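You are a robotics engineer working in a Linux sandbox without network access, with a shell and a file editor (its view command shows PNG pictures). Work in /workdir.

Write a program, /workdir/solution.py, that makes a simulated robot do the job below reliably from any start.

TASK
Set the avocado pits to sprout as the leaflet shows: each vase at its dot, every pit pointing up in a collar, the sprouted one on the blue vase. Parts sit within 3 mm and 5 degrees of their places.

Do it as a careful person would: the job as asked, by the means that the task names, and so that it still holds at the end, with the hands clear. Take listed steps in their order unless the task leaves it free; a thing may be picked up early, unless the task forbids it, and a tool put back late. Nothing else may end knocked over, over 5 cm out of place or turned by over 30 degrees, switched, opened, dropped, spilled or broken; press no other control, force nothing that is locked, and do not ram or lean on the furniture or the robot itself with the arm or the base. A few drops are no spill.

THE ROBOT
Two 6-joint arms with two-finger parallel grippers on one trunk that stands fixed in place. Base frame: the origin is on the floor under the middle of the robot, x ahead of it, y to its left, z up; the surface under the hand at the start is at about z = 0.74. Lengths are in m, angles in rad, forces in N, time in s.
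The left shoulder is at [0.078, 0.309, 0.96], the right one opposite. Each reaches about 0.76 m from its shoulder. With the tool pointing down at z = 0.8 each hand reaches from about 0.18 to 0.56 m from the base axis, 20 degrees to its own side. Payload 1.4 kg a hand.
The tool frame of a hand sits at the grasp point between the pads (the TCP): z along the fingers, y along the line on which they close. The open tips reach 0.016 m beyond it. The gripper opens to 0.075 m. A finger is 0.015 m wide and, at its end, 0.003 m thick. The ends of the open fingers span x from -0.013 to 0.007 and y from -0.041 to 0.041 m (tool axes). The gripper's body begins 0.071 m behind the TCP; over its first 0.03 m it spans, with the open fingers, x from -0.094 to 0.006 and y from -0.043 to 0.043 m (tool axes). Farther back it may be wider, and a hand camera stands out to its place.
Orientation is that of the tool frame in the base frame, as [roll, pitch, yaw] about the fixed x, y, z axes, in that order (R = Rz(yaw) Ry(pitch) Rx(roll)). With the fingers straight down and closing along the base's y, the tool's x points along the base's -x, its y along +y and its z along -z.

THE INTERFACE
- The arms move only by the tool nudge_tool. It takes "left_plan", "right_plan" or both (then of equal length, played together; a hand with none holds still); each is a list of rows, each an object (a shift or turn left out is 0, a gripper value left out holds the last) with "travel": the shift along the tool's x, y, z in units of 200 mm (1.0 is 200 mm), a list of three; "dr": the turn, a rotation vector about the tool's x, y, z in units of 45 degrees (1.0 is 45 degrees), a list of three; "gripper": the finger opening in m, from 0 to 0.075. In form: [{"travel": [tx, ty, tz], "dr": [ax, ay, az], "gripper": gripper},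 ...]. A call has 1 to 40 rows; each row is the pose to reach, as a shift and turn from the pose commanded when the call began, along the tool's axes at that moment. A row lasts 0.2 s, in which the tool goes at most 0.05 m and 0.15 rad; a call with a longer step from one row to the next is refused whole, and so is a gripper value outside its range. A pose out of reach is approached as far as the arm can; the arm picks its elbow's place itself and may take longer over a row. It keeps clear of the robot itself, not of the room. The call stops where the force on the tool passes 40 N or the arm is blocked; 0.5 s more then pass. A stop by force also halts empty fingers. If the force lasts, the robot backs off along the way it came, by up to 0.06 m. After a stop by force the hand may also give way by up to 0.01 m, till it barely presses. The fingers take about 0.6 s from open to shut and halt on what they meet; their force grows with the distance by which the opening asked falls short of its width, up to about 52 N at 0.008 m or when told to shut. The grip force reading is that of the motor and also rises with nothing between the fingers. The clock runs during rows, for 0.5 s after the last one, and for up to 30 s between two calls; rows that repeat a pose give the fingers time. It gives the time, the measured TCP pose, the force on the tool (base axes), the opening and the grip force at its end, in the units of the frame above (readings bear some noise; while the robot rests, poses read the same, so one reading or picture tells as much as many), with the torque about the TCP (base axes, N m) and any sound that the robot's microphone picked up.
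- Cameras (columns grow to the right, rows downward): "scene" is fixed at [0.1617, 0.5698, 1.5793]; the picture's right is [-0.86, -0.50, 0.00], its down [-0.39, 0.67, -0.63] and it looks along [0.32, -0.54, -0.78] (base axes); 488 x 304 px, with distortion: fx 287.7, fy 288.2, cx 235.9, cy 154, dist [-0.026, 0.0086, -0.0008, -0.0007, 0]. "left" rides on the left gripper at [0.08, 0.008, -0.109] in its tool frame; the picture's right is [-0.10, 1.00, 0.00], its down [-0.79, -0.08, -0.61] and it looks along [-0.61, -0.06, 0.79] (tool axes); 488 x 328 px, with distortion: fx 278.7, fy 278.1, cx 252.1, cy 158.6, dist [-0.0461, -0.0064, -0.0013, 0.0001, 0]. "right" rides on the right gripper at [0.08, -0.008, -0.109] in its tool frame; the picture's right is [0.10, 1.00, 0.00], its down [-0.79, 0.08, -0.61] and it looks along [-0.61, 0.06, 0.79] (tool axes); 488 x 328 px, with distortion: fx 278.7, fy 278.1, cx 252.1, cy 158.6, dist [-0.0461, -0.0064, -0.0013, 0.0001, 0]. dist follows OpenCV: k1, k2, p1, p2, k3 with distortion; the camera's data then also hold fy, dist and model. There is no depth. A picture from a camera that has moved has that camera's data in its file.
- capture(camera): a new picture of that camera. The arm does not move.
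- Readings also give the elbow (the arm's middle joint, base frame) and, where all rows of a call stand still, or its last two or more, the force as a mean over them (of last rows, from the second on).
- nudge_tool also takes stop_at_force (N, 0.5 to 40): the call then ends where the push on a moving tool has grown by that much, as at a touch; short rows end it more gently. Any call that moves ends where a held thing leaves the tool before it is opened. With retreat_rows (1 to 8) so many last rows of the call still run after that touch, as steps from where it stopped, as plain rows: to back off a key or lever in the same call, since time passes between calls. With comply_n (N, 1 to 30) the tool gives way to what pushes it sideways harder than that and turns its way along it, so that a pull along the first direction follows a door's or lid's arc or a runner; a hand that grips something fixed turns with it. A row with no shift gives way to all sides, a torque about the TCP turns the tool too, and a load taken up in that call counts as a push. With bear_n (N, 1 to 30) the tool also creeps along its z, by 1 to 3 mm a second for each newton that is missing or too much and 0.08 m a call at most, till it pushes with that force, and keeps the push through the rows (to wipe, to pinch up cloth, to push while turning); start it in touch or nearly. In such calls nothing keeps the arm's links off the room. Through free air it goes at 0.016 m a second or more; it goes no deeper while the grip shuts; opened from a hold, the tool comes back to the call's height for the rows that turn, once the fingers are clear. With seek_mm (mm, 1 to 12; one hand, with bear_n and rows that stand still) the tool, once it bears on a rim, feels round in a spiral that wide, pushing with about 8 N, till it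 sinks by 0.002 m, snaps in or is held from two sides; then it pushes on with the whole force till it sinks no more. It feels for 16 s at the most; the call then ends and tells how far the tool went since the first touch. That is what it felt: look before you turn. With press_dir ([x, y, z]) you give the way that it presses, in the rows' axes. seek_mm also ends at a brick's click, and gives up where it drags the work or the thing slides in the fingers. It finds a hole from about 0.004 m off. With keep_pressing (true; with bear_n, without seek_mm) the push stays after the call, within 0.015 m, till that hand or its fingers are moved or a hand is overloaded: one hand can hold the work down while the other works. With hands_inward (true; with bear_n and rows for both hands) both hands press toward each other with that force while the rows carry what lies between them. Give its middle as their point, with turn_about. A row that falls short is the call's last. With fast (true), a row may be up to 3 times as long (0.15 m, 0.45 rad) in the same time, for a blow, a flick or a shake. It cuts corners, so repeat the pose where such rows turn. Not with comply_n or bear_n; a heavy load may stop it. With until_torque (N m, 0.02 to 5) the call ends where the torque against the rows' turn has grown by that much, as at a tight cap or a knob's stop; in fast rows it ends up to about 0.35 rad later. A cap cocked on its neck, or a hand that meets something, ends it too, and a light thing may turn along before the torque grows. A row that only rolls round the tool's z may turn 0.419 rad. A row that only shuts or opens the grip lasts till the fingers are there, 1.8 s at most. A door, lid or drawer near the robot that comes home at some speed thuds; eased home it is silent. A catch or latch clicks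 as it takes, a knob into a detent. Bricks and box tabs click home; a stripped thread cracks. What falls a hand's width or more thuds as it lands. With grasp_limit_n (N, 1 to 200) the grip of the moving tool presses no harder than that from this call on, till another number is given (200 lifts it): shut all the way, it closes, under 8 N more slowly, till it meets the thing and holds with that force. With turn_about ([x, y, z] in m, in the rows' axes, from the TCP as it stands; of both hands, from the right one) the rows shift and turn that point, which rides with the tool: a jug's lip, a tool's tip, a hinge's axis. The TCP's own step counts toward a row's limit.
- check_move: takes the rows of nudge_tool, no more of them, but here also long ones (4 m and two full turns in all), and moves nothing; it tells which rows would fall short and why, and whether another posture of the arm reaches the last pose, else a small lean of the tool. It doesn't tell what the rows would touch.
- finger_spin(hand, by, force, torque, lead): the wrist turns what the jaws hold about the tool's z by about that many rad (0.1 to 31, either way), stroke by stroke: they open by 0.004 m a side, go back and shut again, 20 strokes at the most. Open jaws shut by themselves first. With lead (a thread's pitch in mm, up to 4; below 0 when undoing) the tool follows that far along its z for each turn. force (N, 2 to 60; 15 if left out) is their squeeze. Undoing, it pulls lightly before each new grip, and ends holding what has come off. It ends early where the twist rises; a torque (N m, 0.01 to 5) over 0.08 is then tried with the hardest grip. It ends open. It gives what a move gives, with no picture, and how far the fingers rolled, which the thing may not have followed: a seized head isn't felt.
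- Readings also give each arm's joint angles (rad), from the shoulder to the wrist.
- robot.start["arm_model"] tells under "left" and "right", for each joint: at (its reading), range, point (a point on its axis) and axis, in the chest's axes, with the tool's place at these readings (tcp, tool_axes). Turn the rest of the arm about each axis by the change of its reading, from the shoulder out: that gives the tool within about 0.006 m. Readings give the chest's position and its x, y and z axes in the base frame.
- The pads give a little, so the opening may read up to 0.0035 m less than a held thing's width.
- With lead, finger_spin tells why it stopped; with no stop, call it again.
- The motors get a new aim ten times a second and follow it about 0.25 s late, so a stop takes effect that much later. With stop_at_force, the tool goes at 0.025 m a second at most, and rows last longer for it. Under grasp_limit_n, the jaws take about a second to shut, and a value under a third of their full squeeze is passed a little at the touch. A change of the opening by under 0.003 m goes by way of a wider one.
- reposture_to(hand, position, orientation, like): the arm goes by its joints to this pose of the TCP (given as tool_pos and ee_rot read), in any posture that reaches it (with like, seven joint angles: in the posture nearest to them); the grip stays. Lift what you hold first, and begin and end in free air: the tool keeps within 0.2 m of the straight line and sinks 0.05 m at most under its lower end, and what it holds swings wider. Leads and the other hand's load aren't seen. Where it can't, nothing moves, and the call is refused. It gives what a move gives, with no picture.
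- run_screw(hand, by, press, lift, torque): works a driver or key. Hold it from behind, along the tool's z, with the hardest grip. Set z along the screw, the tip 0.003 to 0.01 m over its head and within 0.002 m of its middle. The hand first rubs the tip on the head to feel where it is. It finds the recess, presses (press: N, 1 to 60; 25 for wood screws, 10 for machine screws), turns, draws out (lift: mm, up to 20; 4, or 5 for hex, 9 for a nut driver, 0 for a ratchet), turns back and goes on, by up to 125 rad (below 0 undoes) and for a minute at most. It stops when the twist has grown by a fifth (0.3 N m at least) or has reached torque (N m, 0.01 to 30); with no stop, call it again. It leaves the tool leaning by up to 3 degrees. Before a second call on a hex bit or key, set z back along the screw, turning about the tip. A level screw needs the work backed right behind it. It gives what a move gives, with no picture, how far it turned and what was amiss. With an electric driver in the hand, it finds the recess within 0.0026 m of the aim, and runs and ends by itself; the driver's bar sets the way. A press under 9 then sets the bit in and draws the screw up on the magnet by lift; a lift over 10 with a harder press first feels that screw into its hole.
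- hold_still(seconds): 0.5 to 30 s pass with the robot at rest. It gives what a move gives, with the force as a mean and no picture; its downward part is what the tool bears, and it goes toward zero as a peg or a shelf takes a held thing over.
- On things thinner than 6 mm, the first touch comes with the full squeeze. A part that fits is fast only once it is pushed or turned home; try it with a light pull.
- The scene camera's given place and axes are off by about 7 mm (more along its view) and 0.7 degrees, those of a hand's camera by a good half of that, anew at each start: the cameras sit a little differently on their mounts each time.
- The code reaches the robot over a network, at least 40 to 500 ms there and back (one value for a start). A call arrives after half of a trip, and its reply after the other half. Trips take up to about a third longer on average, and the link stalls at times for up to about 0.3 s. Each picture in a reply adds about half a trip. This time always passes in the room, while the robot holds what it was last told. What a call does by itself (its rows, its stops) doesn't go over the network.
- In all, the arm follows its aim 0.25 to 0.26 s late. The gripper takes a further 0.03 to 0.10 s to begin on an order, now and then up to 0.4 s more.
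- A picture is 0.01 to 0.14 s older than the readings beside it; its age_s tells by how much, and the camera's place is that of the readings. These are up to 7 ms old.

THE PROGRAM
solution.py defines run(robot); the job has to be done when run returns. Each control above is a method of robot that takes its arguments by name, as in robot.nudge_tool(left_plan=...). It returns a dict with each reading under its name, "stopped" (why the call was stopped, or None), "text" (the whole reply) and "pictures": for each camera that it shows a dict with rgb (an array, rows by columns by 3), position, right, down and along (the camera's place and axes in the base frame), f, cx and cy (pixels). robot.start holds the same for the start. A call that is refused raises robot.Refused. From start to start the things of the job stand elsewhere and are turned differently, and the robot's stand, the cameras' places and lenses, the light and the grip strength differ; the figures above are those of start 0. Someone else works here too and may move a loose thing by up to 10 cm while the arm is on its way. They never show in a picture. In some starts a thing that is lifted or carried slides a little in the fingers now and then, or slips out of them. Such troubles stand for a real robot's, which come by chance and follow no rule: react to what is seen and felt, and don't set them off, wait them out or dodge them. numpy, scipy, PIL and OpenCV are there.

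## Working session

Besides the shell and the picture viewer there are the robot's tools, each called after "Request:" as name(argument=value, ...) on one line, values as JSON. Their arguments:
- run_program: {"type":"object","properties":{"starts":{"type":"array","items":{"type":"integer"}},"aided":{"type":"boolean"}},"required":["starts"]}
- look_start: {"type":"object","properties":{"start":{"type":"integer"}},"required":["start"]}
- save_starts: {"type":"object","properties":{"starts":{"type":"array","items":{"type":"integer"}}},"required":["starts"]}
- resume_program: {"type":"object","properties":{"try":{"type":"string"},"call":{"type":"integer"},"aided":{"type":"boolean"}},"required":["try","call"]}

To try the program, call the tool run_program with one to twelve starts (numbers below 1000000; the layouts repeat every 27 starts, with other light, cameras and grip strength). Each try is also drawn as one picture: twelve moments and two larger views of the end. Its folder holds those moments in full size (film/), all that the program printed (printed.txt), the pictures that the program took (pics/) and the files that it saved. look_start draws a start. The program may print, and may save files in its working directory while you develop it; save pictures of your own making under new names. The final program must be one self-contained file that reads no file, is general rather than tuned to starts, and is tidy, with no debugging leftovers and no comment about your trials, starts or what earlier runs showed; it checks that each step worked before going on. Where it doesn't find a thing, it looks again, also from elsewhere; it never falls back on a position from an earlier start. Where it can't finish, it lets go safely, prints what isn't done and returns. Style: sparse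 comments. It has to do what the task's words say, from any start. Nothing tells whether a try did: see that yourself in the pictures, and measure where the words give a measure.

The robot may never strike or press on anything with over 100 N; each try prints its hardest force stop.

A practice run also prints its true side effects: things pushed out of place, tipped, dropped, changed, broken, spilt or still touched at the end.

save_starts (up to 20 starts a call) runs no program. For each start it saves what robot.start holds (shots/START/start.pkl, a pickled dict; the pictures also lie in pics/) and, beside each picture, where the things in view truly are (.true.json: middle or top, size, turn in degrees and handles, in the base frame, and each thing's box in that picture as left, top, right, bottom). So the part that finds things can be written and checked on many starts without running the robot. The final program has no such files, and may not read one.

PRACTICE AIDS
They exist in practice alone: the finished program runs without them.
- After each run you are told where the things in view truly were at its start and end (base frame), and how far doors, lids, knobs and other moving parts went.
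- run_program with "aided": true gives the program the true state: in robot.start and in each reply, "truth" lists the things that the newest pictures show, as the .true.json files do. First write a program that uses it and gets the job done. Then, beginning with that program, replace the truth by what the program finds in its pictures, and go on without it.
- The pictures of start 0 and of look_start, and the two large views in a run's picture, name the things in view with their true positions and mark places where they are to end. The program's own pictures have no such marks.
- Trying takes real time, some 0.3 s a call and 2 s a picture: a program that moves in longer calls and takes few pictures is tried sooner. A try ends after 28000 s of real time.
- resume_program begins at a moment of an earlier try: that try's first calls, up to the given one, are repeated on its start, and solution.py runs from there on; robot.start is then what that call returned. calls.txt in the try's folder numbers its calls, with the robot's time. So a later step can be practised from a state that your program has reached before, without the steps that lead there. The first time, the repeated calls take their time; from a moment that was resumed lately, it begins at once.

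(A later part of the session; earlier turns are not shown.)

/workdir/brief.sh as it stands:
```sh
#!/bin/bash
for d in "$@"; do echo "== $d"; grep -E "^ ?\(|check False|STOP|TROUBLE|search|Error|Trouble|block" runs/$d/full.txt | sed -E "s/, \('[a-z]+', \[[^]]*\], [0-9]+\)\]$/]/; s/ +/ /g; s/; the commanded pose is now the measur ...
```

```bash
cd /workdir; cat src/vision.py src/shapes.py
```

```text
import cv2
from scipy.ndimage import gaussian_filter1d
from kin import *

RNG = np.random.default_rng(0)


def ramp(v, zero, one):
    return np.clip((v - zero) / (one - zero), 0, 1)


# By the logarithms of red over green, of green over blue, and of the brightness.
TINTS = {
    'slate': lambda a, b, light: ramp(a + b, 0.55, 0.35) * ramp(light, 0.6, 0.42),
    'stone': lambda a, b, light: ramp(light, 0.3, 0.55) * ramp(a + b, 0.12, 0.2) * ramp(a + b, 0.58, 0.46),
    'orange': lambda a, b, light: ramp(a, 0.34, 0.5),
    'green': lambda a, b, light: ramp(b - 2.2 * a, 0.18, 0.36) * ramp(b, 0.08, 0.2) * ramp(light, 0.7, 0.5),
    'blue': lambda a, b, light: ramp(0.4 * np.clip(a, 0, 0.15) - b, 0.04, 0.15),
    'collar': lambda a, b, light: ramp(light, 0.15, 0.4) * ramp(b, 0.22, 0.12),
    'pit': lambda a, b, light: ramp(a, 0.27, 0.37) * ramp(1.9 * a - b, 0.05, 0.15) * ramp(a, 0.6, 0.5),
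}


def twist(x, centre=(0, 0, 0)):
    """The rigid motion that turns by x[:3] about a centre and shifts by x[3:]."""
    R = rot(x[:3])
    return pose(R, centre - R @ centre + x[3:])


def camera_pose(pic):
    u, _, vt = np.linalg.svd(np.array([pic['right'], pic['down'], pic['along']], float).T)
    return pose(u @ vt, pic['position'])


class View:
    """A picture with its camera's pose, and the depth of the gripper where that hides the scene."""

    def __init__(self, pic, C):
        self.C = C
        self.focal = np.array([pic['f'], pic.get('fy', pic['f'])])
        self.middle = np.array([pic['cx'], pic['cy']])
        self.dist = np.array(pic.get('dist', np.zeros(5)), float)
        self.rgb = cv2.GaussianBlur(np.asarray(pic['rgb'], np.float32), (0, 0), 0.7)
        self.size = np.array(self.rgb.shape[1::-1])
        self.near = np.full(self.rgb.shape[:2], np.inf, np.float32)
        self.slate, self.tints = np.array([90.0, 87.0, 77.0]), {}

    def local_to_pixel(self, X):
        xy = X[..., :2] / np.maximum(X[..., 2:], 1e-3)
        x, y = xy[..., 0], xy[..., 1]
        k1, k2, p1, p2, _ = self.dist
        r = np.minimum(x * x + y * y, 2.0)
        d = 1 + k1 * r + k2 * r * r
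        bent = [x * d + 2 * p1 * x * y + p2 * (r + 2 * x * x), y * d + p1 * (r + 2 * y * y) + 2 * p2 * x * y]
        return np.stack(bent, -1) * self.focal + self.middle

    def local(self, P):
        return (np.asarray(P) - self.C[:3, 3]) @ self.C[:3, :3]

    def project(self, P):
        return self.local_to_pixel(self.local(P))

    def ray(self, uv):
        X = np.append((np.asarray(uv) - self.middle) / self.focal, 1.0)
        for _ in range(4):
            X[:2] += (uv - self.local_to_pixel(X)) / self.focal
        return unit(self.C[:3, :3] @ X)

    def sample(self, image, uv):
        uv = np.asarray(uv, np.float32)
        flat = uv.ndim == 2
        out = cv2.remap(image, uv[:, None] if flat else uv, None, cv2.INTER_LINEAR, borderMode=cv2.BORDER_REPLICATE)
        return out[:, 0] if flat else out

    def shows(self, P, border=2):
        X = self.local(P)
        uv = self.local_to_pixel(X)
        inside = (X[..., 2] > 0.03) & np.all((uv >= border) & (uv <= self.size - 1 - border), -1)
        ij = np.clip(np.round(uv), 0, self.size - 1).astype(int)
        return inside & (X[..., 2] < self.near[ij[..., 1], ij[..., 0]])

    def colour(self, name):
        """How much each pixel looks like a part, judged against the colour of the slate board."""
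        if name not in self.tints:
            red, light, blue = np.moveaxis(np.log((self.rgb + 3) / (self.slate + 3)), 2, 0)
            self.tints[name] = TINTS[name](red - light, light - blue, light).astype(np.float32)
        return self.tints[name]

    def balance(self, slate):
        self.slate, self.tints = slate, {}

    def hide(self, X):
        """Marks the surface through these points, given in the camera's frame, as hiding what is behind it."""
        ij = np.round(self.local_to_pixel(X)).astype(int)
        ok = (X[:, 2] > 0.02) & np.all((ij >= 0) & (ij < self.size), 1)
        self.near[:] = np.inf
        np.minimum.at(self.near, (ij[ok, 1], ij[ok, 0]), X[ok, 2])
        self.near = cv2.erode(self.near, np.ones((7, 7), np.uint8))


class Edges:
    """Points on a model's edges, each with the line across which its edge is sought in a view.

    P are the points, tangent the edges' directions. shade is +1 where the picture should get brighter toward
    `outward`, -1 where darker and 0 where unknown; tint weighs a colour map that should end at the edge;
    blur is over 1 for edges that are less sure than most.
    """

    def __init__(self, view, P, tangent, outward, shade=0.0, tint=0.0, colour=None, blur=1.0):
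        keep = view.shows(P)
        self.view, self.colour, self.P = view, colour, P[keep]
        self.shade = np.broadcast_to(shade, len(P))[keep]
        self.tint = np.broadcast_to(tint, len(P))[keep]
        self.blur = np.broadcast_to(blur, len(P))[keep]
        self.uv = view.project(self.P)
        flow = np.stack([view.project(self.P + 1e-5 * e) - self.uv for e in np.eye(3)], -1) / 1e-5
        along = unit(np.einsum('nij,nj->ni', flow, tangent[keep]))
        normal = np.stack([-along[:, 1], along[:, 0]], 1)
        pull = np.einsum('ni,nij->nj', normal, flow)
        sign = np.where(np.sum(pull * outward[keep], 1) < 0, -1.0, 1.0)[:, None]
        self.along, self.normal, self.pull = along, normal * sign, pull * sign
        self.J = None

    def moved_about(self, centre):
        """Pixels that each edge moves for a twist about the centre."""
        return np.hstack([np.cross(self.P - centre, self.pull), self.pull])

    def profiles(self, offsets):
        """Edge contrast, and the merit of an edge, at each offset along each line."""
        def read(image, across, aside=0.0):
            at = self.uv[:, None] + (offsets + across)[:, None] * self.normal[:, None] + aside * self.along[:, None]
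            return self.view.sample(image, at)

        a, b, c, d = [read(self.view.rgb, i, j) for i in (-0.7, 0.7) for j in (-0.7, 0.7)]
        step, skew = (c + d - a - b) / 2, (b + d - a - c) / 2
        contrast = np.linalg.norm(step, axis=2)
        light = np.linalg.norm(a + b + c + d, axis=2) / 4 + 40
        merit = np.maximum(contrast - np.linalg.norm(skew, axis=2) - 1, 0) / light
        merit = merit ** 2 / (merit ** 2 + 0.04 ** 2) * (1 + np.minimum(merit, 0.3)) / 1.3
        merit[step.sum(2) * self.shade[:, None] < 0] = 0
        if self.colour is not None:
            drop = read(self.colour, -2.0) - read(self.colour, 2.5)
            merit *= np.clip(1 + self.tint[:, None] * (drop - 0.3), 0, 1.5)
        return contrast, merit


def coarse_search(edges, cov, gap):
    """The step, within the Gaussian (gap, cov), that lays the edges best on the picture's."""
    J = np.vstack([e.J for e in edges])
    L = np.linalg.cholesky(cov)
    _, strength, basis = np.linalg.svd(J @ L / np.sqrt(len(J)), full_matrices=False)
    L = L @ basis[strength > 0.25].T
    A, start = J @ L, J @ gap
    spread = np.sqrt(np.mean(np.sum(A * A, 1)))
    if spread < 0.7:
        return gap
    reach = int(min(3.5 * spread + 4, 60))
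    table = np.vstack([e.profiles(np.arange(-reach, reach + 1.0))[1] for e in edges])
    table -= np.median(table, axis=1, keepdims=True)
    rows = np.arange(len(J)) * table.shape[1]
    mean, root = np.zeros(A.shape[1]), 1.3 * np.eye(A.shape[1])
    for _ in range(9):
        blur = max(0.25 * np.sqrt(np.mean(np.sum((A @ root) ** 2, 1))), 0.7)
        soft = gaussian_filter1d(table, blur, axis=1, mode='constant').ravel() * np.sqrt(blur)
        Z = mean + RNG.standard_normal((1200, len(mean))) @ root.T
        at = np.clip(Z @ A.T + start + reach + 0.5, 0, 2 * reach).astype(int)
        score = soft[at + rows].mean(1) - 0.002 * np.sum(Z * Z, 1)
        best = Z[np.argsort(-score)[:50]]
        mean = best[:25].mean(0)
        root = np.linalg.cholesky(1.3 * np.cov(best.T).reshape(len(mean), -1) + 1e-9 * np.eye(len(mean)))
    return gap + L @ mean


def nearest_edges(e, window):
    """For each line the offset of the best edge near it, and that edge's merit."""
    offsets = np.arange(-2 * window - 0.5, 2 * window + 0.6, 0.5)
    contrast, merit = e.profiles(offsets)
    before, here, after = contrast[:, :-2], contrast[:, 1:-1], contrast[:, 2:]
    merit = merit[:, 1:-1] * ((here >= before) & (here > after))
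    k = np.argmax(merit * np.exp(-0.5 * (offsets[1:-1] / window) ** 2), 1)
    pick = np.arange(len(k)), k
    shift = 0.25 * (before[pick] - after[pick]) / np.minimum(before[pick] - 2 * here[pick] + after[pick], -1e-6)
    return offsets[k + 1] + np.clip(shift, -0.5, 0.5), np.minimum(merit[pick], 1)


class Fit:
    """Fits the parameters x of a model, known as a Gaussian, to pictures. model(x) gives a list of Edges."""

    def __init__(self, model, prior, cov, search=True):
        self.x, self.cov, self.support, self.count = prior.copy(), cov, 0.0, 0
        info = np.linalg.inv(cov)
        for stage, window in enumerate([None, 2.5, 1.5, 1.0, 1.0][0 if search else 1:]):
            edges = [e for e in model(self.x) if len(e.P)]
            self.count = sum(len(e.P) for e in edges)
            if self.count < 12:
                self.support = 0.0
                return
            if window is None:
                self.x = self.x + coarse_search(edges, cov, prior - self.x)
                continue
            J = np.vstack([e.J for e in edges])
            offset, merit = np.hstack([nearest_edges(e, window) for e in edges])
            blur, step = np.concatenate([e.blur for e in edges]), np.zeros(len(prior))
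            for _ in range(4):
                miss = offset - J @ step
                weight = merit / (1 + (miss / (0.45 * window * blur)) ** 2) ** 2 / 0.6 ** 2 / blur ** 3.5
                H = info + J.T @ (J * weight[:, None])
                step = np.linalg.solve(H, J.T @ (weight * offset) + info @ (prior - self.x))
            self.x, self.cov = self.x + step, np.linalg.inv(H)
            agree = np.minimum(merit / 0.5, 1) * np.exp(-0.5 * ((offset - J @ step) / 0.7) ** 2 / blur)
            self.support = float(agree.mean())
            self.edges, self.agree, self.miss = edges, agree, offset - J @ step


def polyline(points, spacing):
    """Points and tangents along a chain of straight pieces."""
    P, tangent = [], []
    for a, b in zip(np.asarray(points, float)[:-1], np.asarray(points, float)[1:]):
        n = max(int(round(np.linalg.norm(b - a) / spacing)), 1)
        P.append(a + (b - a) * (np.arange(n)[:, None] + 0.5) / n)
        tangent.append(np.tile(unit(b - a), (n, 1)))
    return np.vstack(P), np.vstack(tangent)


def circle(n):
    """Radial and tangent directions round the z axis."""
    a = (np.arange(n) + 0.5) * 2 * np.pi / n
    return np.c_[np.cos(a), np.sin(a), 0 * a], np.c_[-np.sin(a), np.cos(a), 0 * a]


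def fit_solid(solid, views, sd, others=(), frame=np.eye(3)):
    """Fits a solid's pose. sd holds the expected turns about, and shifts along, the frame's axes."""
    centre, n = solid.centre, len(views)
    to_world = np.kron(np.eye(2), frame)

    def model(x):
        out = []
        for k, view in enumerate(views):
            own = slice(6 + 3 * k, 9 + 3 * k)
            e = solid.moved(shifted(twist(to_world @ x[:6], centre), x[own])).edges(view, others)
            e.J = np.zeros((len(e.P), len(x)))
            e.J[:, :6], e.J[:, own] = e.moved_about(centre) @ to_world, e.pull
            out.append(e)
        return out

    # Several views never agree exactly, so each may shift a little by itself.
    spread = np.append(sd, np.full(3 * n, 0.0006 if n > 1 else 1e-5))
    fit = Fit(model, np.zeros(len(spread)), np.diag(spread ** 2))
    fit.solid = solid.moved(twist(to_world @ fit.x[:6], centre))
    return fit
from scipy.ndimage import distance_transform_edt, map_coordinates
from vision import *

TABLE_Z, BOARD_Z, BLOCK_Z = 0.740, 0.752, 0.782
BOARD_SIZE, BLOCK_SIZE = np.array([0.66, 0.30, 0.012]), np.array([0.29, 0.084, 0.03])
SOCKET_PITCH, SOCKET_RADIUS, SOCKET_DEPTH = 0.095, 0.0244, 0.018
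LEAFLET_SIZE, LEAFLET_LEAN = np.array([0.42, 0.3, 0.006]), np.radians(30)
OPEN = 0.075

# A finger by its height along the tool's z: its back edge's x and its thickness.
FINGER_Z = np.array([-0.055, -0.046, -0.033, -0.020, -0.013, 0.0, 0.016])
FINGER_BACK = np.array([-0.094, -0.094, -0.060, -0.038, -0.029, -0.016, -0.001])
FINGER_THICK = np.array([0.024, 0.021, 0.015, 0.010, 0.007, 0.005, 0.003])
FINGER_FRONT = 0.008


def nominal_mount(hand):
    s = SIDE[hand]
    z = unit([-0.608, -0.0597 * s, 0.7917])
    x = np.array([-0.0977 * s, 0.9952, 0.0])
    x = unit(x - z * (x @ z))
    return pose(np.c_[x, np.cross(z, x), z], [0.08, 0.008 * s, -0.109])


def finger_outline(width):
    """The fingers' edges that the hand camera sees against the room, in the tool frame."""
    pieces = [([(7.9, 1.3, 16), (8.2, 6.5, -13.5), (8.2, 19.2, -44)], 1)]
    if width > 0.03:
        pieces.append(([(0, -0.7, 15), (-14.7, -0.8, 0), (-32.9, 0.4, -20)], -1))
    out = []
    for side in (1, -1):
        for points, facing in pieces:
            P, tangent = polyline((np.array(points) / 1000 + [0, width / 2, 0]) * [1, side, 1], 0.0025)
            out.append((P, tangent, np.tile([0.0, side * facing, 0.0], (len(P), 1))))
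        tip = [[0.0065, side * (width / 2 + 0.0005), 0.016]] * 2
        out.append((np.array(tip), np.array([[0, 1.0, 0]] * 2), np.array([UP] * 2)))
    return [np.vstack(column) for column in zip(*out)]


def finger_skin(spacing):
    """Points on the inner, front and outer faces of the finger on the +y side, when shut."""
    P = []
    for z in np.append(np.arange(FINGER_Z[0], FINGER_Z[-1], spacing), FINGER_Z[-1]):
        back, thick = np.interp(z, FINGER_Z, FINGER_BACK), np.interp(z, FINGER_Z, FINGER_THICK)
        ring = [(back, 0, z), (FINGER_FRONT, 0, z), (FINGER_FRONT, thick, z), (back, 0.8 * thick, z)]
        P += [polyline(ring, spacing)[0], ring]
    return np.vstack(P)


FINE_FINGER = finger_skin(0.001)
PALM_FACE = np.array([(x, y, z) for y in np.arange(-0.05, 0.05, 0.0007) for x, z in
                      [(0.006, z) for z in np.arange(-0.09, -0.053, 0.0007)] +
                      [(x, -0.055) for x in np.arange(-0.012, 0.006, 0.0007)]])
FINGER_ROOT = np.array([(x, y, z) for y in np.arange(0, 0.025, 0.0007) for x, z in
                        [(x, -0.062) for x in np.arange(-0.05, 0.008, 0.0007)] +
                        [(0.008, z) for z in np.arange(-0.062, -0.04, 0.0007)]])


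def gripper_skin(width):
    finger = np.vstack([FINE_FINGER, FINGER_ROOT]) + [0, width / 2, 0]
    return np.vstack([finger, finger * [1, -1, 1], PALM_FACE])


class Box:
    tint = None

    def __init__(self, T, size):
        self.T, self.size = T, np.asarray(size, float)

    centre = property(lambda self: self.T[:3, 3])
    bound = property(lambda self: np.linalg.norm(self.size) / 2)

    def moved(self, T):
        return type(self)(T @ self.T, self.size)

    def local(self, P):
        return (P - self.centre) @ self.T[:3, :3]

    def distance(self, P):
        d = np.abs(self.local(P)) - self.size / 2
        return np.linalg.norm(np.maximum(d, 0), axis=-1) + np.minimum(d.max(-1), 0)

    def sides(self, trim, spacing):
        """Points, tangents and outward directions along each edge of the top."""
        a, b, c = self.size / 2
        for normal, half, reach in [((1, 0, 0), b, a), ((-1, 0, 0), b, a), ((0, 1, 0), a, b), ((0, -1, 0), a, b)]:
            middle, along = np.array(normal) * reach + c * UP, np.cross(UP, normal) * (half - trim)
            P, tangent = polyline(apply(self.T, [middle - along, middle + along]), spacing)
            yield P, tangent, np.tile(self.T[:3, :3] @ normal, (len(P), 1))

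    def edges(self, view, others=()):
        eye = view.C[:3, 3]
        P, tangent, outward, shade = [np.concatenate(column) for column in zip(*self.outline(eye))]
        free = view.shows(P)
        free[free] = in_sight(P[free], eye, others, 0.002)
        colour = view.colour(self.tint) if self.tint else None
        return Edges(view, P[free], tangent[free], outward[free], shade[free], 3.0, colour)


class Board(Box):
    tint = 'slate'

    @classmethod
    def at(cls, place):
        return cls(pose(rz(place[2]), [place[0], place[1], BOARD_Z - BOARD_SIZE[2] / 2]), BOARD_SIZE)

    def outline(self, eye):
        for P, tangent, outward in self.sides(0.02, 0.012):
            facing = (eye - P[0]) @ outward[0] > 0
            yield P - facing * self.size[2] * UP, tangent, outward, np.ones(len(P))


class Block(Box):
    """The vase block. Like the board's, its x axis runs from the robot's right to its left."""

    @classmethod
    def at(cls, place):
        return cls(pose(rz(place[2]), [place[0], place[1], BLOCK_Z - BLOCK_SIZE[2] / 2]), BLOCK_SIZE)

    def socket(self, k):
        return apply(self.T, [k * SOCKET_PITCH, 0, self.size[2] / 2 - SOCKET_DEPTH])

    def distance(self, P):
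        X = self.local(P)
        off = X[..., 0] - SOCKET_PITCH * np.clip(np.round(X[..., 0] / SOCKET_PITCH), -1, 1)
        hollow = np.minimum(SOCKET_RADIUS - np.hypot(off, X[..., 1]), X[..., 2] - self.size[2] / 2 + SOCKET_DEPTH)
        return np.maximum(super().distance(P), hollow)

    def outline(self, eye):
        above = self.local(eye)[2] > self.size[2] / 2 + 0.008
        for P, tangent, outward in self.sides(0.003, 0.007):
            if above or (eye - P[0]) @ outward[0] > 0:
                yield P, tangent, outward, np.zeros(len(P))
        radial, tangent = [v @ self.T[:3, :3].T for v in circle(32)]
        for k in (-1, 0, 1) if above else ():
            rim = self.socket(k) + SOCKET_DEPTH * self.T[:3, 2] + SOCKET_RADIUS * radial
            yield rim, tangent, radial, np.ones(len(rim))


class Leaflet(Box):
    @classmethod
    def at(cls, place):
        """The card whose lower edge has its middle at x, y and runs along the yaw."""
        R = rz(place[2]) @ rx(LEAFLET_LEAN - np.pi / 2)
        centre = np.array([place[0], place[1], TABLE_Z]) + R @ [0, -0.158, -LEAFLET_SIZE[2] / 2]
        return cls(pose(R, centre), LEAFLET_SIZE)

    def outline(self, eye):
        for P, tangent, outward in self.sides(0.005, 0.01):
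            yield P, tangent, outward, np.zeros(len(P))

    def crossed(self, eye, P):
        """Which sight lines through these points meet the card."""
        a, b = self.local(eye), self.local(P)
        reach = a[2] / (a[2] - b[..., 2:] + 1e-9)
        return (reach[..., 0] > 0) & np.all(np.abs(a + reach * (b - a))[..., :2] < self.size[:2] / 2 + 0.006, -1)


SIGHT_STEPS = np.concatenate([np.arange(0.002, 0.07, 0.002), np.arange(0.07, 0.4, 0.008)])


def in_sight(P, eye, solids, margin=0.0):
    """Which points the eye sees past the solids."""
    way = unit(eye - P)
    free = np.ones(len(P), bool)
    for solid in solids:
        to = solid.centre - P
        near = np.flatnonzero(free & (np.linalg.norm(np.cross(to, way), axis=1) < solid.bound + 0.003))
        if len(near):
            far = np.minimum(SIGHT_STEPS, np.linalg.norm(eye - P[near], axis=1, keepdims=True))
            depth = solid.distance(P[near, None] + far[..., None] * way[near, None])
            free[near] = np.all(depth > np.minimum(margin, 0.1 * far - 0.0006), axis=1)
    return free
```

```bash
cd /workdir; cat src/parts.py src/calib.py src/find.py src/dev.py
```

```text
from shapes import *


def upright(axis):
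    """A rotation whose z is the axis."""
    return rot(np.cross(UP, axis) * angle(UP, axis) / max(np.hypot(*axis[:2]), 1e-9) if axis[2] > -0.99999 else
               [np.pi, 0, 0])


class Shape:
    """A body of revolution. Profiles are (radius, height over the foot) in mm: up the outside, down the inside.

    rings are the creases that show as edges: radius, height, and the shade toward the outside (see Edges).
    """
    CELL, PAD = 0.0005, 0.03

    def __init__(self, kind, tint, outside, inside=(), rings=(), extra=()):
        self.kind, self.tint = kind, tint
        self.outside = np.array(outside, float) / 1000
        self.radius, self.height = self.outside.max(0)
        self.rings = [(r / 1000, z / 1000, shade) for r, z, shade in rings]
        self.profile = np.array([*outside, *extra, *inside], float) / 1000
        self.top = self.profile[:, 1].max()
        self.body = self.distance_table(np.array([*outside, *inside], float) / 1000)
        self.table = self.distance_table(self.profile) if len(extra) else self.body
        flat = np.c_[self.outside[:, 0], 0 * self.outside[:, 0], self.outside[:, 1]]
        P = polyline(flat, 0.0002)[0][:, ::2]
        self.curve = gaussian_filter1d(P, 1.2, axis=0, mode='nearest')
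        slope = unit(np.gradient(gaussian_filter1d(P, 6.0 if kind == 'pit' else 1.5, axis=0, mode='nearest'), axis=0))
        self.normals = np.c_[slope[:, 1], -slope[:, 0]]
        self.skin = np.vstack([circle(max(int(r / 0.0012), 6))[0] * r + z * UP for r, z in
                               [*self.outside[1:-1:3 if kind == 'pit' else 1], *P[::45], *np.array(extra).reshape(-1, 2) / 1000]])

    def distance_table(self, profile):
        ring = np.vstack([profile, profile[::-1] * [-1, 1]])
        mask = np.zeros(np.round(np.array([self.top + 2 * self.PAD, 4 * self.PAD]) / self.CELL * 4).astype(int), np.uint8)
        cv2.fillPoly(mask, [np.round((ring + [2 * self.PAD, self.PAD]) / self.CELL * 4).astype(np.int32)], 1)
        field = np.where(mask, 1 - distance_transform_edt(mask), distance_transform_edt(1 - mask)) * self.CELL / 4
        return field[::4, mask.shape[1] // 2::4].astype(np.float32)

    def distance(self, r, z, table):
        i, j = (z + self.PAD) / self.CELL, r / self.CELL
        a, b = np.clip(i, 0, table.shape[0] - 1), np.minimum(j, table.shape[1] - 1)
        near = table[(a + 0.5).astype(int), (b + 0.5).astype(int)]
        return near + 0.9 * self.CELL * np.hypot(i - a, j - b)

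    def outline(self, eye, spacing):
        """Points, tangents, outward directions, shades and tints of the edges seen from an eye, in the shape's frame."""
        (r, z), (nr, nz) = self.curve.T, self.normals.T
        reach, turn = max(np.hypot(*eye[:2]), 1e-6), rz(np.arctan2(eye[1], eye[0]))
        cos = (nr * r - nz * (eye[2] - z)) / (np.maximum(nr, 1e-6) * reach)
        out = []
        live = (np.minimum(cos[:-1], cos[1:]) < 1) & (np.maximum(cos[:-1], cos[1:]) > -1)
        for run in np.split(np.arange(len(live)), np.flatnonzero(np.diff(live)) + 1):
            if not live[run[0]]:
                continue
            k = np.arange(run[0], run[-1] + 2)
            phi = np.arccos(np.clip(cos[k], -1, 1))
            length = np.append(0, np.cumsum(np.sqrt(np.diff(r[k]) ** 2 + np.diff(z[k]) ** 2 + (r[k][1:] * np.diff(phi)) ** 2)))
            at = np.arange(spacing / 2, length[-1], spacing)
            a, R, Z, NR, NZ = [np.interp(at, length, v) for v in (phi, r[k], z[k], nr[k], nz[k])]
            for c, s in ((np.cos(a), np.sin(a)), (np.cos(a), -np.sin(a))):
                P, outward = np.c_[R * c, R * s, Z] @ turn.T, np.c_[NR * c, NR * s, NZ] @ turn.T
                out.append((P, unit(np.cross(outward, eye - P)), outward, np.zeros(len(P)), np.full(len(P), 0.6)))
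        rim = np.vstack([np.ones((1, 3))] + [o[0] for o in out])
        for R, Z, shade in self.rings:
            radial, tangent = circle(int(2 * np.pi * R / spacing))
            P = radial * R + Z * UP
            fresh = np.linalg.norm(P[:, None] - rim, axis=2).min(1) > 0.7 * spacing
            out.append((P[fresh], tangent[fresh], radial[fresh], np.full(fresh.sum(), shade), np.zeros(fresh.sum())))
        return [np.concatenate(column) for column in zip(*out)]


class Body:
    """A shape at a place: T has its origin at the foot and its z along the axis."""

    def __init__(self, shape, T):
        self.shape, self.T = shape, T

    foot = property(lambda self: self.T[:3, 3])
    axis = property(lambda self: self.T[:3, 2])
    centre = property(lambda self: self.foot + self.axis * self.shape.height / 2)
    bound = property(lambda self: np.hypot(self.shape.radius, self.shape.top - self.shape.height / 2))
    tilt = property(lambda self: angle(self.axis, UP))

    def moved(self, T):
        return Body(self.shape, T @ self.T)

    def distance(self, P, bare=False):
        d = P - self.foot
        z = d @ self.axis
        r = np.sqrt(np.maximum(np.einsum('...i,...i->...', d, d) - z * z, 0))
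        return self.shape.distance(r, z, self.shape.body if bare else self.shape.table)

    def unhidden(self, P, eye):
        past = P[:, None] + unit(eye - P)[:, None] * np.arange(0.002, self.shape.height + 0.02, 0.002)[:, None]
        return self.distance(past, True).min(1) > -0.0006

    def edges(self, view, others=()):
        eye, R = view.C[:3, 3], self.T[:3, :3]
        spacing = np.linalg.norm(eye - self.centre) / (130 if self.shape.kind == 'pit' else 70)
        X, tangent, outward, shade, tint = self.shape.outline(apply(inv(self.T), eye), spacing)
        P = apply(self.T, X)
        free = view.shows(P) & self.unhidden(P, eye)
        free[free] = in_sight(P[free], eye, others, 0.001)
        # The glaze mirrors the table along a vase's flanks, which blurs them and makes them seem thinner.
        flank = (self.shape.kind == 'vase') & (X[:, 2] < self.shape.height - 0.008)
        P = apply(self.T, X - 0.0003 * flank[:, None] * outward)
        return Edges(view, P[free], tangent[free] @ R.T, outward[free] @ R.T, shade[free], tint[free],
                     view.colour(self.shape.tint), np.where(flank, 2.0, 1.0)[free])

    def showing(self, view, others=()):
        """The share of the near side that the view can see, and how much of that has the right colour."""
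        eye, P = view.C[:3, 3], apply(self.T, self.shape.skin)
        P = P[self.distance(P + 0.004 * unit(eye - P), True) > 0.001]
        P = P[self.unhidden(P, eye) & (self.distance(P, True) < 0.001)]
        seen = P[view.shows(P)]
        seen = seen[in_sight(seen, eye, others, 0.001)]
        if len(seen) < 3:
            return 0.0, 0.0
        return len(seen) / len(P), float(view.sample(view.colour(self.shape.tint), view.project(seen)).mean())


def vase_shape(tint, h):
    lip = h - 0.6
    outside = [(0, 0), (22.5, 0), (23.5, 1), (23.5, h - 27), (21.2, h - 18), (19.5, h - 10), (19.7, lip), (16.5, lip)]
    return Shape('vase', tint, outside, [(16.5, h - 10), (20.5, h - 27), (20.5, 4), (0, 4)],
                 [(19.7, lip, 0), (16.5, lip, 1)])


def pit_shape(extra=()):
    c = np.cos(np.linspace(0, np.pi, 34))
    return Shape('pit', 'pit', np.c_[np.sqrt(1 - c * c) * np.polyval([1.35, -0.4, 3.77, 17.45], c), 22.25 * (1 - c)], extra=extra)


SHAPES = {
    'orange': vase_shape('orange', 70), 'green': vase_shape('green', 90), 'blue': vase_shape('blue', 110),
    'collar': Shape('collar', 'collar', [(0, 0), (14, 0), (14, 9), (27.2, 16), (27.2, 26), (23.4, 26)],
                    [(11.4, 14), (11.4, 0.2), (0, 0.2)], [(27.2, 26, 0), (23.4, 26, 0)]),
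    'pit': pit_shape(),
    'sprout': pit_shape([(3, 44.5), (5, 70), (13, 78), (13, 86), (0, 86)]),
}
STAND = Shape('stand', None, [(0, 0), (15.5, 0), (15.5, 10), (11.5, 10)], [(11.5, 0.2), (0, 0.2)])
from shapes import *

MOUNT_SD = np.array([0.006, 0.006, 0.006, 0.003, 0.003, 0.006])
# An arm's errors: its foot's twist, the joints' zeros, their sag under load, the waist's play, the flange's twist.
FOOT, ZERO, SAG, PLAY, FLANGE = slice(0, 6), slice(6, 12), slice(12, 16), 16, slice(17, 23)
ERROR_SD = np.array([0.005] * 3 + [0.004] * 3 + [0.008] * 3 + [0.03] * 3 + [0.0005, 0.0005, 0.003, 0.003] + [0.001] +
                    [0.004] * 3 + [0.001] * 3)
ERROR_MEAN = np.zeros(23)
ERROR_MEAN[SAG], ERROR_MEAN[PLAY] = [0.0007, 0.0005, 0.006, 0.006], -0.002
SLOP_SD = np.array([0.0008] * 3 + [0.0003] * 3)


def gravity_torques(hand, q):
    points, axes, T = chain(hand, q)
    masses = np.array([0, 1.3, 1.0, 0.45, 0.35, 0.7])
    places = np.vstack([(points[:-1] + points[1:]) / 2, apply(T, [-0.04, 0, -0.1])])
    return np.array([np.cross(masses[j:] @ (places[j:] - points[j]), -9.8 * UP) @ axes[j] for j in range(1, 5)])


def true_tool(hand, errors, q, swing=0.0):
    """Where the tool really is at the joint readings q; swing is the way that the waist last turned."""
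    bent = q + errors[ZERO]
    bent[1:5] += errors[SAG] * gravity_torques(hand, q)
    bent[0] += errors[PLAY] * swing
    return twist(errors[FOOT], arm_base(hand)) @ fk(hand, bent) @ twist(errors[FLANGE])


def find_mount(hand, shots):
    """The camera's pose on the tool, from the fingers' outlines in its views."""
    views = [(View(shot.pic, np.eye(4)), shot.width) for shot in shots]

    def model(x):
        out = []
        for view, width in views:
            view.C = nominal_mount(hand) @ twist(x)
            e = Edges(view, *finger_outline(width), shade=1.0)
            e.J = -e.moved_about(view.C[:3, 3]) @ np.kron(np.eye(2), view.C[:3, :3])
            out.append(e)
        return out

    fit = max((Fit(model, np.zeros(6), np.diag(MOUNT_SD ** 2)) for _ in range(3)), key=lambda f: f.support)
    return nominal_mount(hand) @ twist(fit.x), fit.support


class Calibration:
    """Both arms' errors, estimated together with the places of the board and the block."""
    BOARD, BLOCK = slice(46, 49), slice(49, 52)

    def __init__(self, mounts, board):
        self.mounts, self.with_block = mounts, False
        self.x = np.concatenate([ERROR_MEAN, ERROR_MEAN, board, board])
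        self.cov = np.diag(np.concatenate([ERROR_SD, ERROR_SD, [0.025, 0.025, 0.06], [0.005, 0.005, 0.03]]) ** 2)

    board = property(lambda self: Board.at(self.x[self.BOARD]))
    block = property(lambda self: Block.at(self.x[self.BLOCK]))

    @staticmethod
    def span(hand):
        return slice(0, 23) if hand == 'left' else slice(23, 46)

    def errors(self, hand):
        return self.x[self.span(hand)]

    def add_block(self, place):
        self.x[self.BLOCK], self.with_block = place, True
        self.cov[:49, :49] *= 4

    def camera(self, view, errors):
        return true_tool(view.hand, errors, view.q, view.swing) @ self.mounts[view.hand]

    def fit(self, view, others=()):
        span = self.span(view.hand)
        prior = np.append(self.x, np.zeros(6))
        cov = np.diag(np.append(np.zeros(52), SLOP_SD ** 2))
        cov[:52, :52] = self.cov
        C, *moved = [self.camera(view, self.x[span] + 1e-5 * e) for e in np.eye(24, 23, -1)]
        A = np.array([np.append(rotvec(M[:3, :3] @ C[:3, :3].T), M[:3, 3] - C[:3, 3]) for M in moved]).T / 1e-5

        def model(x):
            C = self.camera(view, x[span])
            view.C = twist(x[52:], C[:3, 3]) @ C
            slabs = [Board.at(x[self.BOARD]), Block.at(x[self.BLOCK])][:1 + self.with_block]
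            out = [slab.edges(view, [*slabs[k + 1:], *others]) for k, slab in enumerate(slabs)]
            for e, slab, own in zip(out, slabs, (self.BOARD, self.BLOCK)):
                e.J = np.zeros((len(e.P), 58))
                e.J[:, 52:] = -e.moved_about(C[:3, 3])
                e.J[:, span] = e.J[:, 52:] @ A
                e.J[:, own] = e.moved_about(slab.centre)[:, [3, 4, 2]]
            return out

        best = None
        for _ in range(4):
            fit = Fit(model, prior, cov)
            if best is None or fit.support > best.support:
                best = fit
            if best.support > 0.72:
                break
        model(best.x)
        return best

    def learn(self, views, others=()):
        """Takes in each view that fits, and gives how well they fit."""
        supports = []
        for view in views:
            fit = self.fit(view, others)
            supports.append(fit.support)
            if fit.support > 0.5:
                self.x, self.cov = fit.x[:52], fit.cov[:52, :52]
        for view in views:
            view.C = self.camera(view, self.errors(view.hand))
        return np.array(supports)
from scipy.ndimage import maximum_filter
from calib import *
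from parts import *


def ground_grid(x, y, step, z):
    X, Y = np.meshgrid(np.arange(*x, step), np.arange(*y, step), indexing='ij')
    return np.stack([X, Y, np.full_like(X, z)], -1)


def best_places(field, grid, stencil, yaws, count):
    """Where and at which yaw a stencil, a function of its own x and y, matches a top-down map best."""
    step = grid[1, 0, 0] - grid[0, 0, 0]
    u = np.arange(-round(0.4 / step), round(0.4 / step) + 1) * step
    U = np.stack([*np.meshgrid(u, u, indexing='ij'), np.zeros((len(u), len(u)))], -1)
    scores = np.array([cv2.filter2D(field.astype(np.float32), -1, stencil(*np.moveaxis(U @ rz(yaw), 2, 0)[:2])
                                    .astype(np.float32), borderType=cv2.BORDER_CONSTANT) for yaw in yaws])
    peaks = np.argwhere(scores == maximum_filter(scores, 9))
    peaks = peaks[np.argsort(-scores[tuple(peaks.T)])[:count]]
    return [np.array([*grid[i, j, :2], yaws[k]]) for k, i, j in peaks]


def rectangle_stencil(size, band):
    def stencil(x, y):
        out = np.maximum(np.abs(x) - size[0] / 2, np.abs(y) - size[1] / 2)
        return 1.0 * ((out < 0) & (out > -band)) - 1.0 * ((out >= 0) & (out < band))
    return stencil


def top_down(views, grid, name):
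    """For each point how much the views show it in a colour, from -1 to 1; 0 where none shows it."""
    seen = [view.shows(grid) for view in views]
    values = [(2 * view.sample(view.colour(name), view.project(grid)) - 1) * mask for view, mask in zip(views, seen)]
    return np.sum(values, 0) / np.maximum(np.sum(seen, 0), 1)


def board_places(views, count):
    grid = ground_grid((0.15, 0.95), (-0.65, 0.75), 0.005, BOARD_Z)
    yaws = np.radians(np.arange(70, 111, 2))
    return best_places(top_down(views, grid, 'slate'), grid, rectangle_stencil(BOARD_SIZE, 0.04), yaws, count)


def block_places(views, count):
    def stencil(x, y):
        hole = np.hypot(x - SOCKET_PITCH * np.clip(np.round(x / SOCKET_PITCH), -1, 1), y) < SOCKET_RADIUS
        return np.where(hole, -0.3, rectangle_stencil(BLOCK_SIZE, 0.02)(x, y))

    grid = ground_grid((0.25, 0.9), (-0.5, 0.6), 0.004, BLOCK_Z)
    field = top_down(views, grid, 'stone') + 0.6
    return best_places(field * (field != 0.6), grid, stencil, np.radians(np.arange(40, 141, 2.5)), count)


def slate_colour(views, board):
    P = apply(board.T, ground_grid((-0.29, 0.29), (-0.11, 0.11), 0.01, BOARD_SIZE[2] / 2).reshape(-1, 3))
    rgb = np.vstack([view.sample(view.rgb, view.project(P))[view.shows(P)] for view in views])
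    dull = rgb[(np.log((rgb[:, 0] + 3) / (rgb[:, 2] + 3)) < 0.45) & (rgb[:, 1] < 150)]
    return np.median(dull, 0) if len(dull) else views[0].slate


def find_leaflet(views, board, others):
    fits = []
    for across in (-0.08, -0.04, 0.0, 0.04, 0.08, 0.12):
        for back in (0.185, 0.21):
            x, y, _ = apply(board.T, [across, -back, 0])
            guess = Leaflet.at([x, y, np.arctan2(board.T[1, 0], board.T[0, 0])])
            fits.append(fit_solid(guess, views, [0.003, 0.003, 0.05, 0.008, 0.015, 0.001], others))
    return max(fits, key=lambda fit: fit.support)


def best_views(body, views, others, count):
    """The views that show a body largest and from the most different sides."""
    worth = {view: body.showing(view, others)[0] ** 2 / np.linalg.norm(view.C[:3, 3] - body.centre) for view in views}
    chosen = []
    while len(chosen) < count and worth and max(worth.values()) > 0.3:
        chosen.append(max(worth, key=worth.get))
        del worth[chosen[-1]]
        for view in worth:
            worth[view] *= ramp(angle(view.C[:3, 3] - body.centre, chosen[-1].C[:3, 3] - body.centre), -0.5, 0.5)
    return chosen


def judge(fit, views, others):
    """Adds to a body's fit its merit, which takes edges and colour together."""
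    share, fill = np.array([fit.solid.showing(view, others) for view in views]).T
    fit.fill = float(share @ fill / max(share.sum(), 0.3))
    fit.merit = fit.support * float(ramp(fit.fill, 0.0, 0.28 if fit.solid.shape.kind == 'collar' else 0.4))
    return fit


def resting(shape, axis, xy, ground):
    """The shape with its middle over xy and its lowest point on the ground."""
    R = upright(np.asarray(axis, float))
    foot = np.append(xy, 0) - R[:, 2] * shape.height / 2
    return Body(shape, pose(R, [foot[0], foot[1], ground - (shape.skin @ R[2]).min()]))


def colour_peaks(shape, views, grid, leaflet, count):
    """The places on a grid of ground points where the views agree on the shape's colour."""
    votes = []
    for height in {0.02, max(0.02, shape.height / 2)}:
        P = grid + height * UP
        seen = [view.shows(P, 4) & ~leaflet.crossed(view.C[:3, 3], P) for view in views]
        hits = [view.sample(cv2.GaussianBlur(view.colour(shape.tint), (0, 0), 3), view.project(P)) * mask
                for view, mask in zip(views, seen)]
        votes.append(cv2.GaussianBlur(np.sum(hits, 0) / (np.sum(seen, 0) + 0.7), (0, 0), 2))
    vote = np.max(votes, 0)
    peaks = np.argwhere((vote == maximum_filter(vote, 11)) & (vote > 0.12))
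    return [grid[i, j] for i, j in peaks[np.argsort(-vote[tuple(peaks.T)])[:count]]]


def attitudes(shape):
    tilts = {'vase': [(90, 12), (50, 8)], 'collar': [(28, 6), (55, 8), (180, 1), (155, 5)], 'pit': [(95, 8), (45, 5)]}
    return [rz(2 * np.pi * k / n) @ ry(np.radians(tilt)) @ UP for tilt, n in tilts[shape.kind] for k in range(n)]


def leafiness(body, views):
    """How green the place is where a sprouted pit has its leaves."""
    P = apply(body.T, np.mgrid[-12:13:2, -12:13:2, 72:87:2].reshape(3, -1).T / 1000)
    scores = []
    for view in views:
        seen = view.shows(P)
        if seen.mean() > 0.8:
            scores.append(np.percentile(view.sample(view.colour('green'), view.project(P[seen])), 95))
    return float(np.mean(scores)) if scores else 0.0
import pickle,sys,time
from job import *
np.set_printoptions(precision=2,suppress=True,linewidth=200)
class Rec:
    def __init__(s,r): s.r=r; s.start=r.start; s.Refused=r.Refused; s.truth=r.start.get('truth'); s.n=0; s.clock=0
    def capture(s,**k):
        x=s.r.capture(**k); s.truth=x.get('truth'); s.n+=1; return x
    def nudge_tool(s,**k):
        x=s.r.nudge_tool(**k); s.clock=x['clock']; return x
    def things(s):
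        j=s.job
        return j.scene and [(type(t).__name__,[n for n in SHAPES if SHAPES[n] is getattr(t,'shape',0)],(j.load.body.moved(j.load.arm.tool) if j.load and t is j.load.part.body else t).T) for t in j.scene.things()]
    def __getattr__(s,n): return getattr(s.r,n)
LOG=[]
def draw(fit,view,k=2):
    im=cv2.resize(np.clip(255*(view.pic['rgb']/255)**.7,0,255).astype(np.uint8),None,fx=k,fy=k,interpolation=cv2.INTER_CUBIC); n=0
    for e in getattr(fit,'edges',[]):
        for u in e.uv:
            if e.view is view: cv2.circle(im,(int((u[0]+.5)*k),int((u[1]+.5)*k)),1,(0,255,0) if fit.agree[n]>.5 else (255,0,255),-1)
            n+=1
    return im
def log(self,tag,fit,views):
    print('[%d]'%len(LOG),end='')
    for v in views:
        im=np.ascontiguousarray(draw(fit,v)[::-1,::-1]); cv2.putText(im,'%d %s'%(len(LOG),tag),(5,25),0,.9,(255,0,255),2); cv2.imwrite('fit%03d.jpg'%len(LOG),im[...,::-1],[cv2.IMWRITE_JPEG_QUALITY,85])
        LOG.append(dict(tag=tag,pic=v.pic,C=v.C,width=v.width,hand=v.hand,slate=v.slate,mount=self.arms[v.hand].mount,T=fit.solid.T,truth=self.robot.truth,
                        things=[(type(t).__name__,[n for n in SHAPES if SHAPES[n] is getattr(t,'shape',0)],t.T) for t in self.scene.things()]))
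Watch.log=log
WORD=dict(orange='orange',green='green',blue='blue',collar='collar',pit='plain',sprout='sprouted')
def true(job,part):
    near=job.load.body.moved(job.load.arm.tool).centre if job.load else part.body.centre
    L=sorted([t for t in job.robot.truth or [] if 'centre' in t and any(w in t['name'] for w in ('vase','collar','pit')) and 'block' not in t['name']],key=lambda t:np.linalg.norm(np.array(t['centre'])-near))
    return [(t['name'].split()[0],t['centre'],t.get('tilt')) for t in L[:2]]
Watch.true=true
class Tee:
    def __init__(s): s.f=open('full.txt','w')
    def write(s,t): s.f.write(t); s.f.flush()
    def flush(s): pass
def dev_run(robot,body):
    out=sys.stdout; sys.stdout=Tee(); job=Job(Rec(robot)); job.robot.job=job; t=time.process_time()
    try: body(job)
    except Exception:
        import traceback; traceback.print_exc(file=sys.stdout)
    finally:
        sys.stdout=out; pickle.dump((LOG,Arm.shots,getattr(job,'calibration',0)),open('log.pkl','wb')); pickle.dump(Arm.trace,open('trace.pkl','wb')); pickle.dump(job.scene,open('scene.pkl','wb'))
        L=open('full.txt').read().split('\n'); print('cpu %.0f pics %d'%(time.process_time()-t,job.robot.n),'done',job.scene and ''.join(str(int(job.scene.is_done(*s))) for s in STEPS),'trouble',sum('TROUBLE' in l for l in L),L[-2][:60])
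```

```bash
cd /workdir; ls runs | tail -12; ./brief.sh 019_start3 | tail -50; grep -n "down\|check" runs/019_start3/full.txt | tail -30 | cut -c1-220
```

```text
016_start1
017_start15
017_start24
017_start7
018_start15
018_start24
018_start7
019_start0
019_start21
019_start24
019_start3
020_start24
== 019_start3
 (orange, 0) orange left 1.5 h 0.037 lean 29 t 61
 (green, 0) green left 0.3 h 0.057 lean 40 t 130
 (blue, 0) blue left 2.2 h 0.018 lean 47 stopover t 168
 (blue, 0) blue left 0.8 h 0.077 lean 25 t 213
 (orange, 1) collar left 0.1 h 0.021 lean 25 t 262
 (green, 1) collar left 0.1 h 0.021 lean 40 t 301
 (blue, 1) collar right 0.1 h 0.021 lean 40 t 336
 (orange, 2) pit left 1.3 h 0.019 lean 35 t 380
 (orange, 2) pit left 1.3 h 0.019 lean 30 t 420
[91] check False [ 2.09 2.44 57.21] [-0.58 -1.4 0.57] [(plain, [0.61, 0.176, 0.858], 3)]
 (orange, 2) pit left 2.7 h 0.019 lean 32 t 464
 (green, 2) pit right 1.4 h 0.019 lean 55 t 509
[114] TROUBLE the seat is not where it was
 (green, 2) pit left 1.3 h 0.019 lean 32 t 622
[155] check False [ 2.04 -2.32 57.22] [-0.54 0.96 0.79] [(plain, [0.593, 0.082, 0.878], 3)]
 (green, 2) pit left 2.3 h 0.019 lean 32 t 679
 (green, 2) pit left 1.3 h 0.019 lean 41 t 716
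[172] check False [-6.66 2.22 56.87] [ 2.4 -0.23 0.88] [(plain, [0.592, 0.083, 0.878], 7)]
 (green, 2) pit left 2.3 h 0.019 lean 47 t 761
[184] check False [-3.74 1.39 57.16] [1.7 0.83 1.06] [(plain, [0.592, 0.084, 0.878], 4)]
 (green, 2) pit left 2.0 h 0.019 lean 44 t 804
[196] check False [-6.44 0.87 56.93] [1.64 1.5 0.71] [(plain, [0.591, 0.085, 0.878], 7)]
 (green, 2) pit left 2.1 h 0.019 lean 36 t 846
[208] check False [-3.46 1.92 57.16] [ 2.02 -0.4 0.65] [(plain, [0.593, 0.083, 0.878], 5)]
 (green, 2) pit left 2.3 h 0.019 lean 44 t 889
[220] check False [-3.83 1.11 57.16] [2.08 1.52 0.82] [(plain, [0.593, 0.084, 0.878], 4)]
 (green, 2) pit left 2.0 h 0.019 lean 39 t 931
 raise Trouble(a part could not be seated)
watch.Trouble: a part could not be seated
55:  down [ 0.51 -0.33  0.35] [('orange', [0.609, 0.175, 0.819], 3), ('green', [0.501, 0.312, 0.797], 0)]
57:[15]  check True [-0.05  0.   57.3 ] [ 1.45 -1.34 -1.6 ] [('orange', [0.609, 0.176, 0.799], 0), ('green', [0.501, 0.312, 0.797], 0)]
83:  down [ 1.45 -1.04  1.32] [('green', [0.591, 0.085, 0.828], 2), ('orange', [0.609, 0.176, 0.799], 0)]
85:[25]  check True [ 0.01 -0.01 57.3 ] [ 1.73 -1.25 -0.58] [('green', [0.592, 0.083, 0.809], 0), ('orange', [0.609, 0.176, 0.799], 0)]
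123:  down [ 1.77 -0.94 10.87] [('blue', [0.572, -0.008, 0.839], 3), ('green', [0.592, 0.083, 0.809], 0)]
139:  down [-0.09 -0.98  0.24] [('blue', [0.572, -0.009, 0.838], 2), ('green', [0.592, 0.083, 0.809], 0)]
141:[46]  check True [ 0.02  0.   57.3 ] [ 2.82 -2.34 -1.05] [('blue', [0.574, -0.01, 0.819], 0), ('green', [0.592, 0.083, 0.809], 0)]
163:  down [ 0.19  0.44 -0.06] [('white', [0.61, 0.176, 0.841], 0), ('orange', [0.61, 0.176, 0.799], 0)]
165:[56]  check True [-0.29 -0.24 57.3 ] [ 0.82 -0.67  0.22] [('white', [0.611, 0.176, 0.837], 0), ('orange', [0.61, 0.176, 0.799], 0)]
185:  down [ 0.59  0.11 -0.02] [('white', [0.592, 0.082, 0.86], 0), ('green', [0.592, 0.083, 0.809], 0)]
187:[66]  check True [-0.26  0.01 57.3 ] [ 0.35 -1.21 -0.44] [('white', [0.592, 0.082, 0.857], 0), ('green', [0.592, 0.083, 0.809], 0)]
210:  down [ 0.09  0.64 -0.18] [('white', [0.573, -0.011, 0.879], 1), ('blue', [0.574, -0.01, 0.819], 0)]
212:[76]  check True [-0.46  0.25 57.3 ] [ 1.56 -0.3  -0.08] [('white', [0.575, -0.009, 0.877], 0), ('blue', [0.574, -0.01, 0.819], 0)]
252:  down [-0.05  0.45  0.37] [('plain', [0.612, 0.177, 0.862], 0), ('white', [0.611, 0.176, 0.837], 0)]
254:[91]  check False [ 2.09  2.44 57.21] [-0.58 -1.4   0.57] [('plain', [0.61, 0.176, 0.858], 3), ('white', [0.61, 0.176, 0.837], 0)]
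277:  down [0.99 0.44 0.39] [('plain', [0.611, 0.176, 0.862], 1), ('white', [0.61, 0.176, 0.837], 0)]
279:[103]  check True [-2.52  0.57 57.24] [ 1.32 -0.22  0.14] [('plain', [0.61, 0.176, 0.858], 3), ('white', [0.611, 0.176, 0.837], 0)]
321:[144]  check True [ 0.01 -0.03 57.3 ] [-0.04 -1.73 -0.63] [('green', [0.592, 0.083, 0.809], 0), ('white', [0.592, 0.082, 0.857], 0)]
349:  down [ 0.27 -0.33  0.76] [('plain', [0.593, 0.082, 0.882], 2), ('white', [0.592, 0.082, 0.857], 0)]
351:[155]  check False [ 2.04 -2.32 57.22] [-0.54  0.96  0.79] [('plain', [0.593, 0.082, 0.878], 3), ('white', [0.592, 0.082, 0.857], 0)]
392:  down [ 0.29 -0.76  0.06] [('plain', [0.591, 0.082, 0.882], 4), ('white', [0.592, 0.083, 0.857], 0)]
394:[172]  check False [-6.66  2.22 56.87] [ 2.4  -0.23  0.88] [('plain', [0.592, 0.083, 0.878], 7), ('white', [0.593, 0.083, 0.857], 0)]
418:  down [ 0.64 -0.68  0.73] [('plain', [0.592, 0.083, 0.881], 2), ('white', [0.593, 0.083, 0.857], 0)]
420:[184]  check False [-3.74  1.39 57.16] [1.7  0.83 1.06] [('plain', [0.592, 0.084, 0.878], 4), ('white', [0.592, 0.084, 0.857], 0)]
445:  down [ 1.7  -0.48  0.61] [('plain', [0.591, 0.084, 0.88], 2), ('white', [0.593, 0.084, 0.857], 0)]
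447:[196]  check False [-6.44  0.87 56.93] [1.64 1.5  0.71] [('plain', [0.591, 0.085, 0.878], 7), ('white', [0.592, 0.085, 0.857], 0)]
471:  down [0.08 0.18 0.32] [('plain', [0.592, 0.085, 0.881], 3), ('white', [0.592, 0.085, 0.857], 0)]
473:[208]  check False [-3.46  1.92 57.16] [ 2.02 -0.4   0.65] [('plain', [0.593, 0.083, 0.878], 5), ('white', [0.593, 0.083, 0.857], 0)]
496:  down [0.82 0.51 0.98] [('plain', [0.594, 0.084, 0.882], 3), ('white', [0.593, 0.084, 0.857], 0)]
498:[220]  check False [-3.83  1.11 57.16] [2.08 1.52 0.82] [('plain', [0.593, 0.084, 0.878], 4), ('white', [0.593, 0.084, 0.857], 0)]
```

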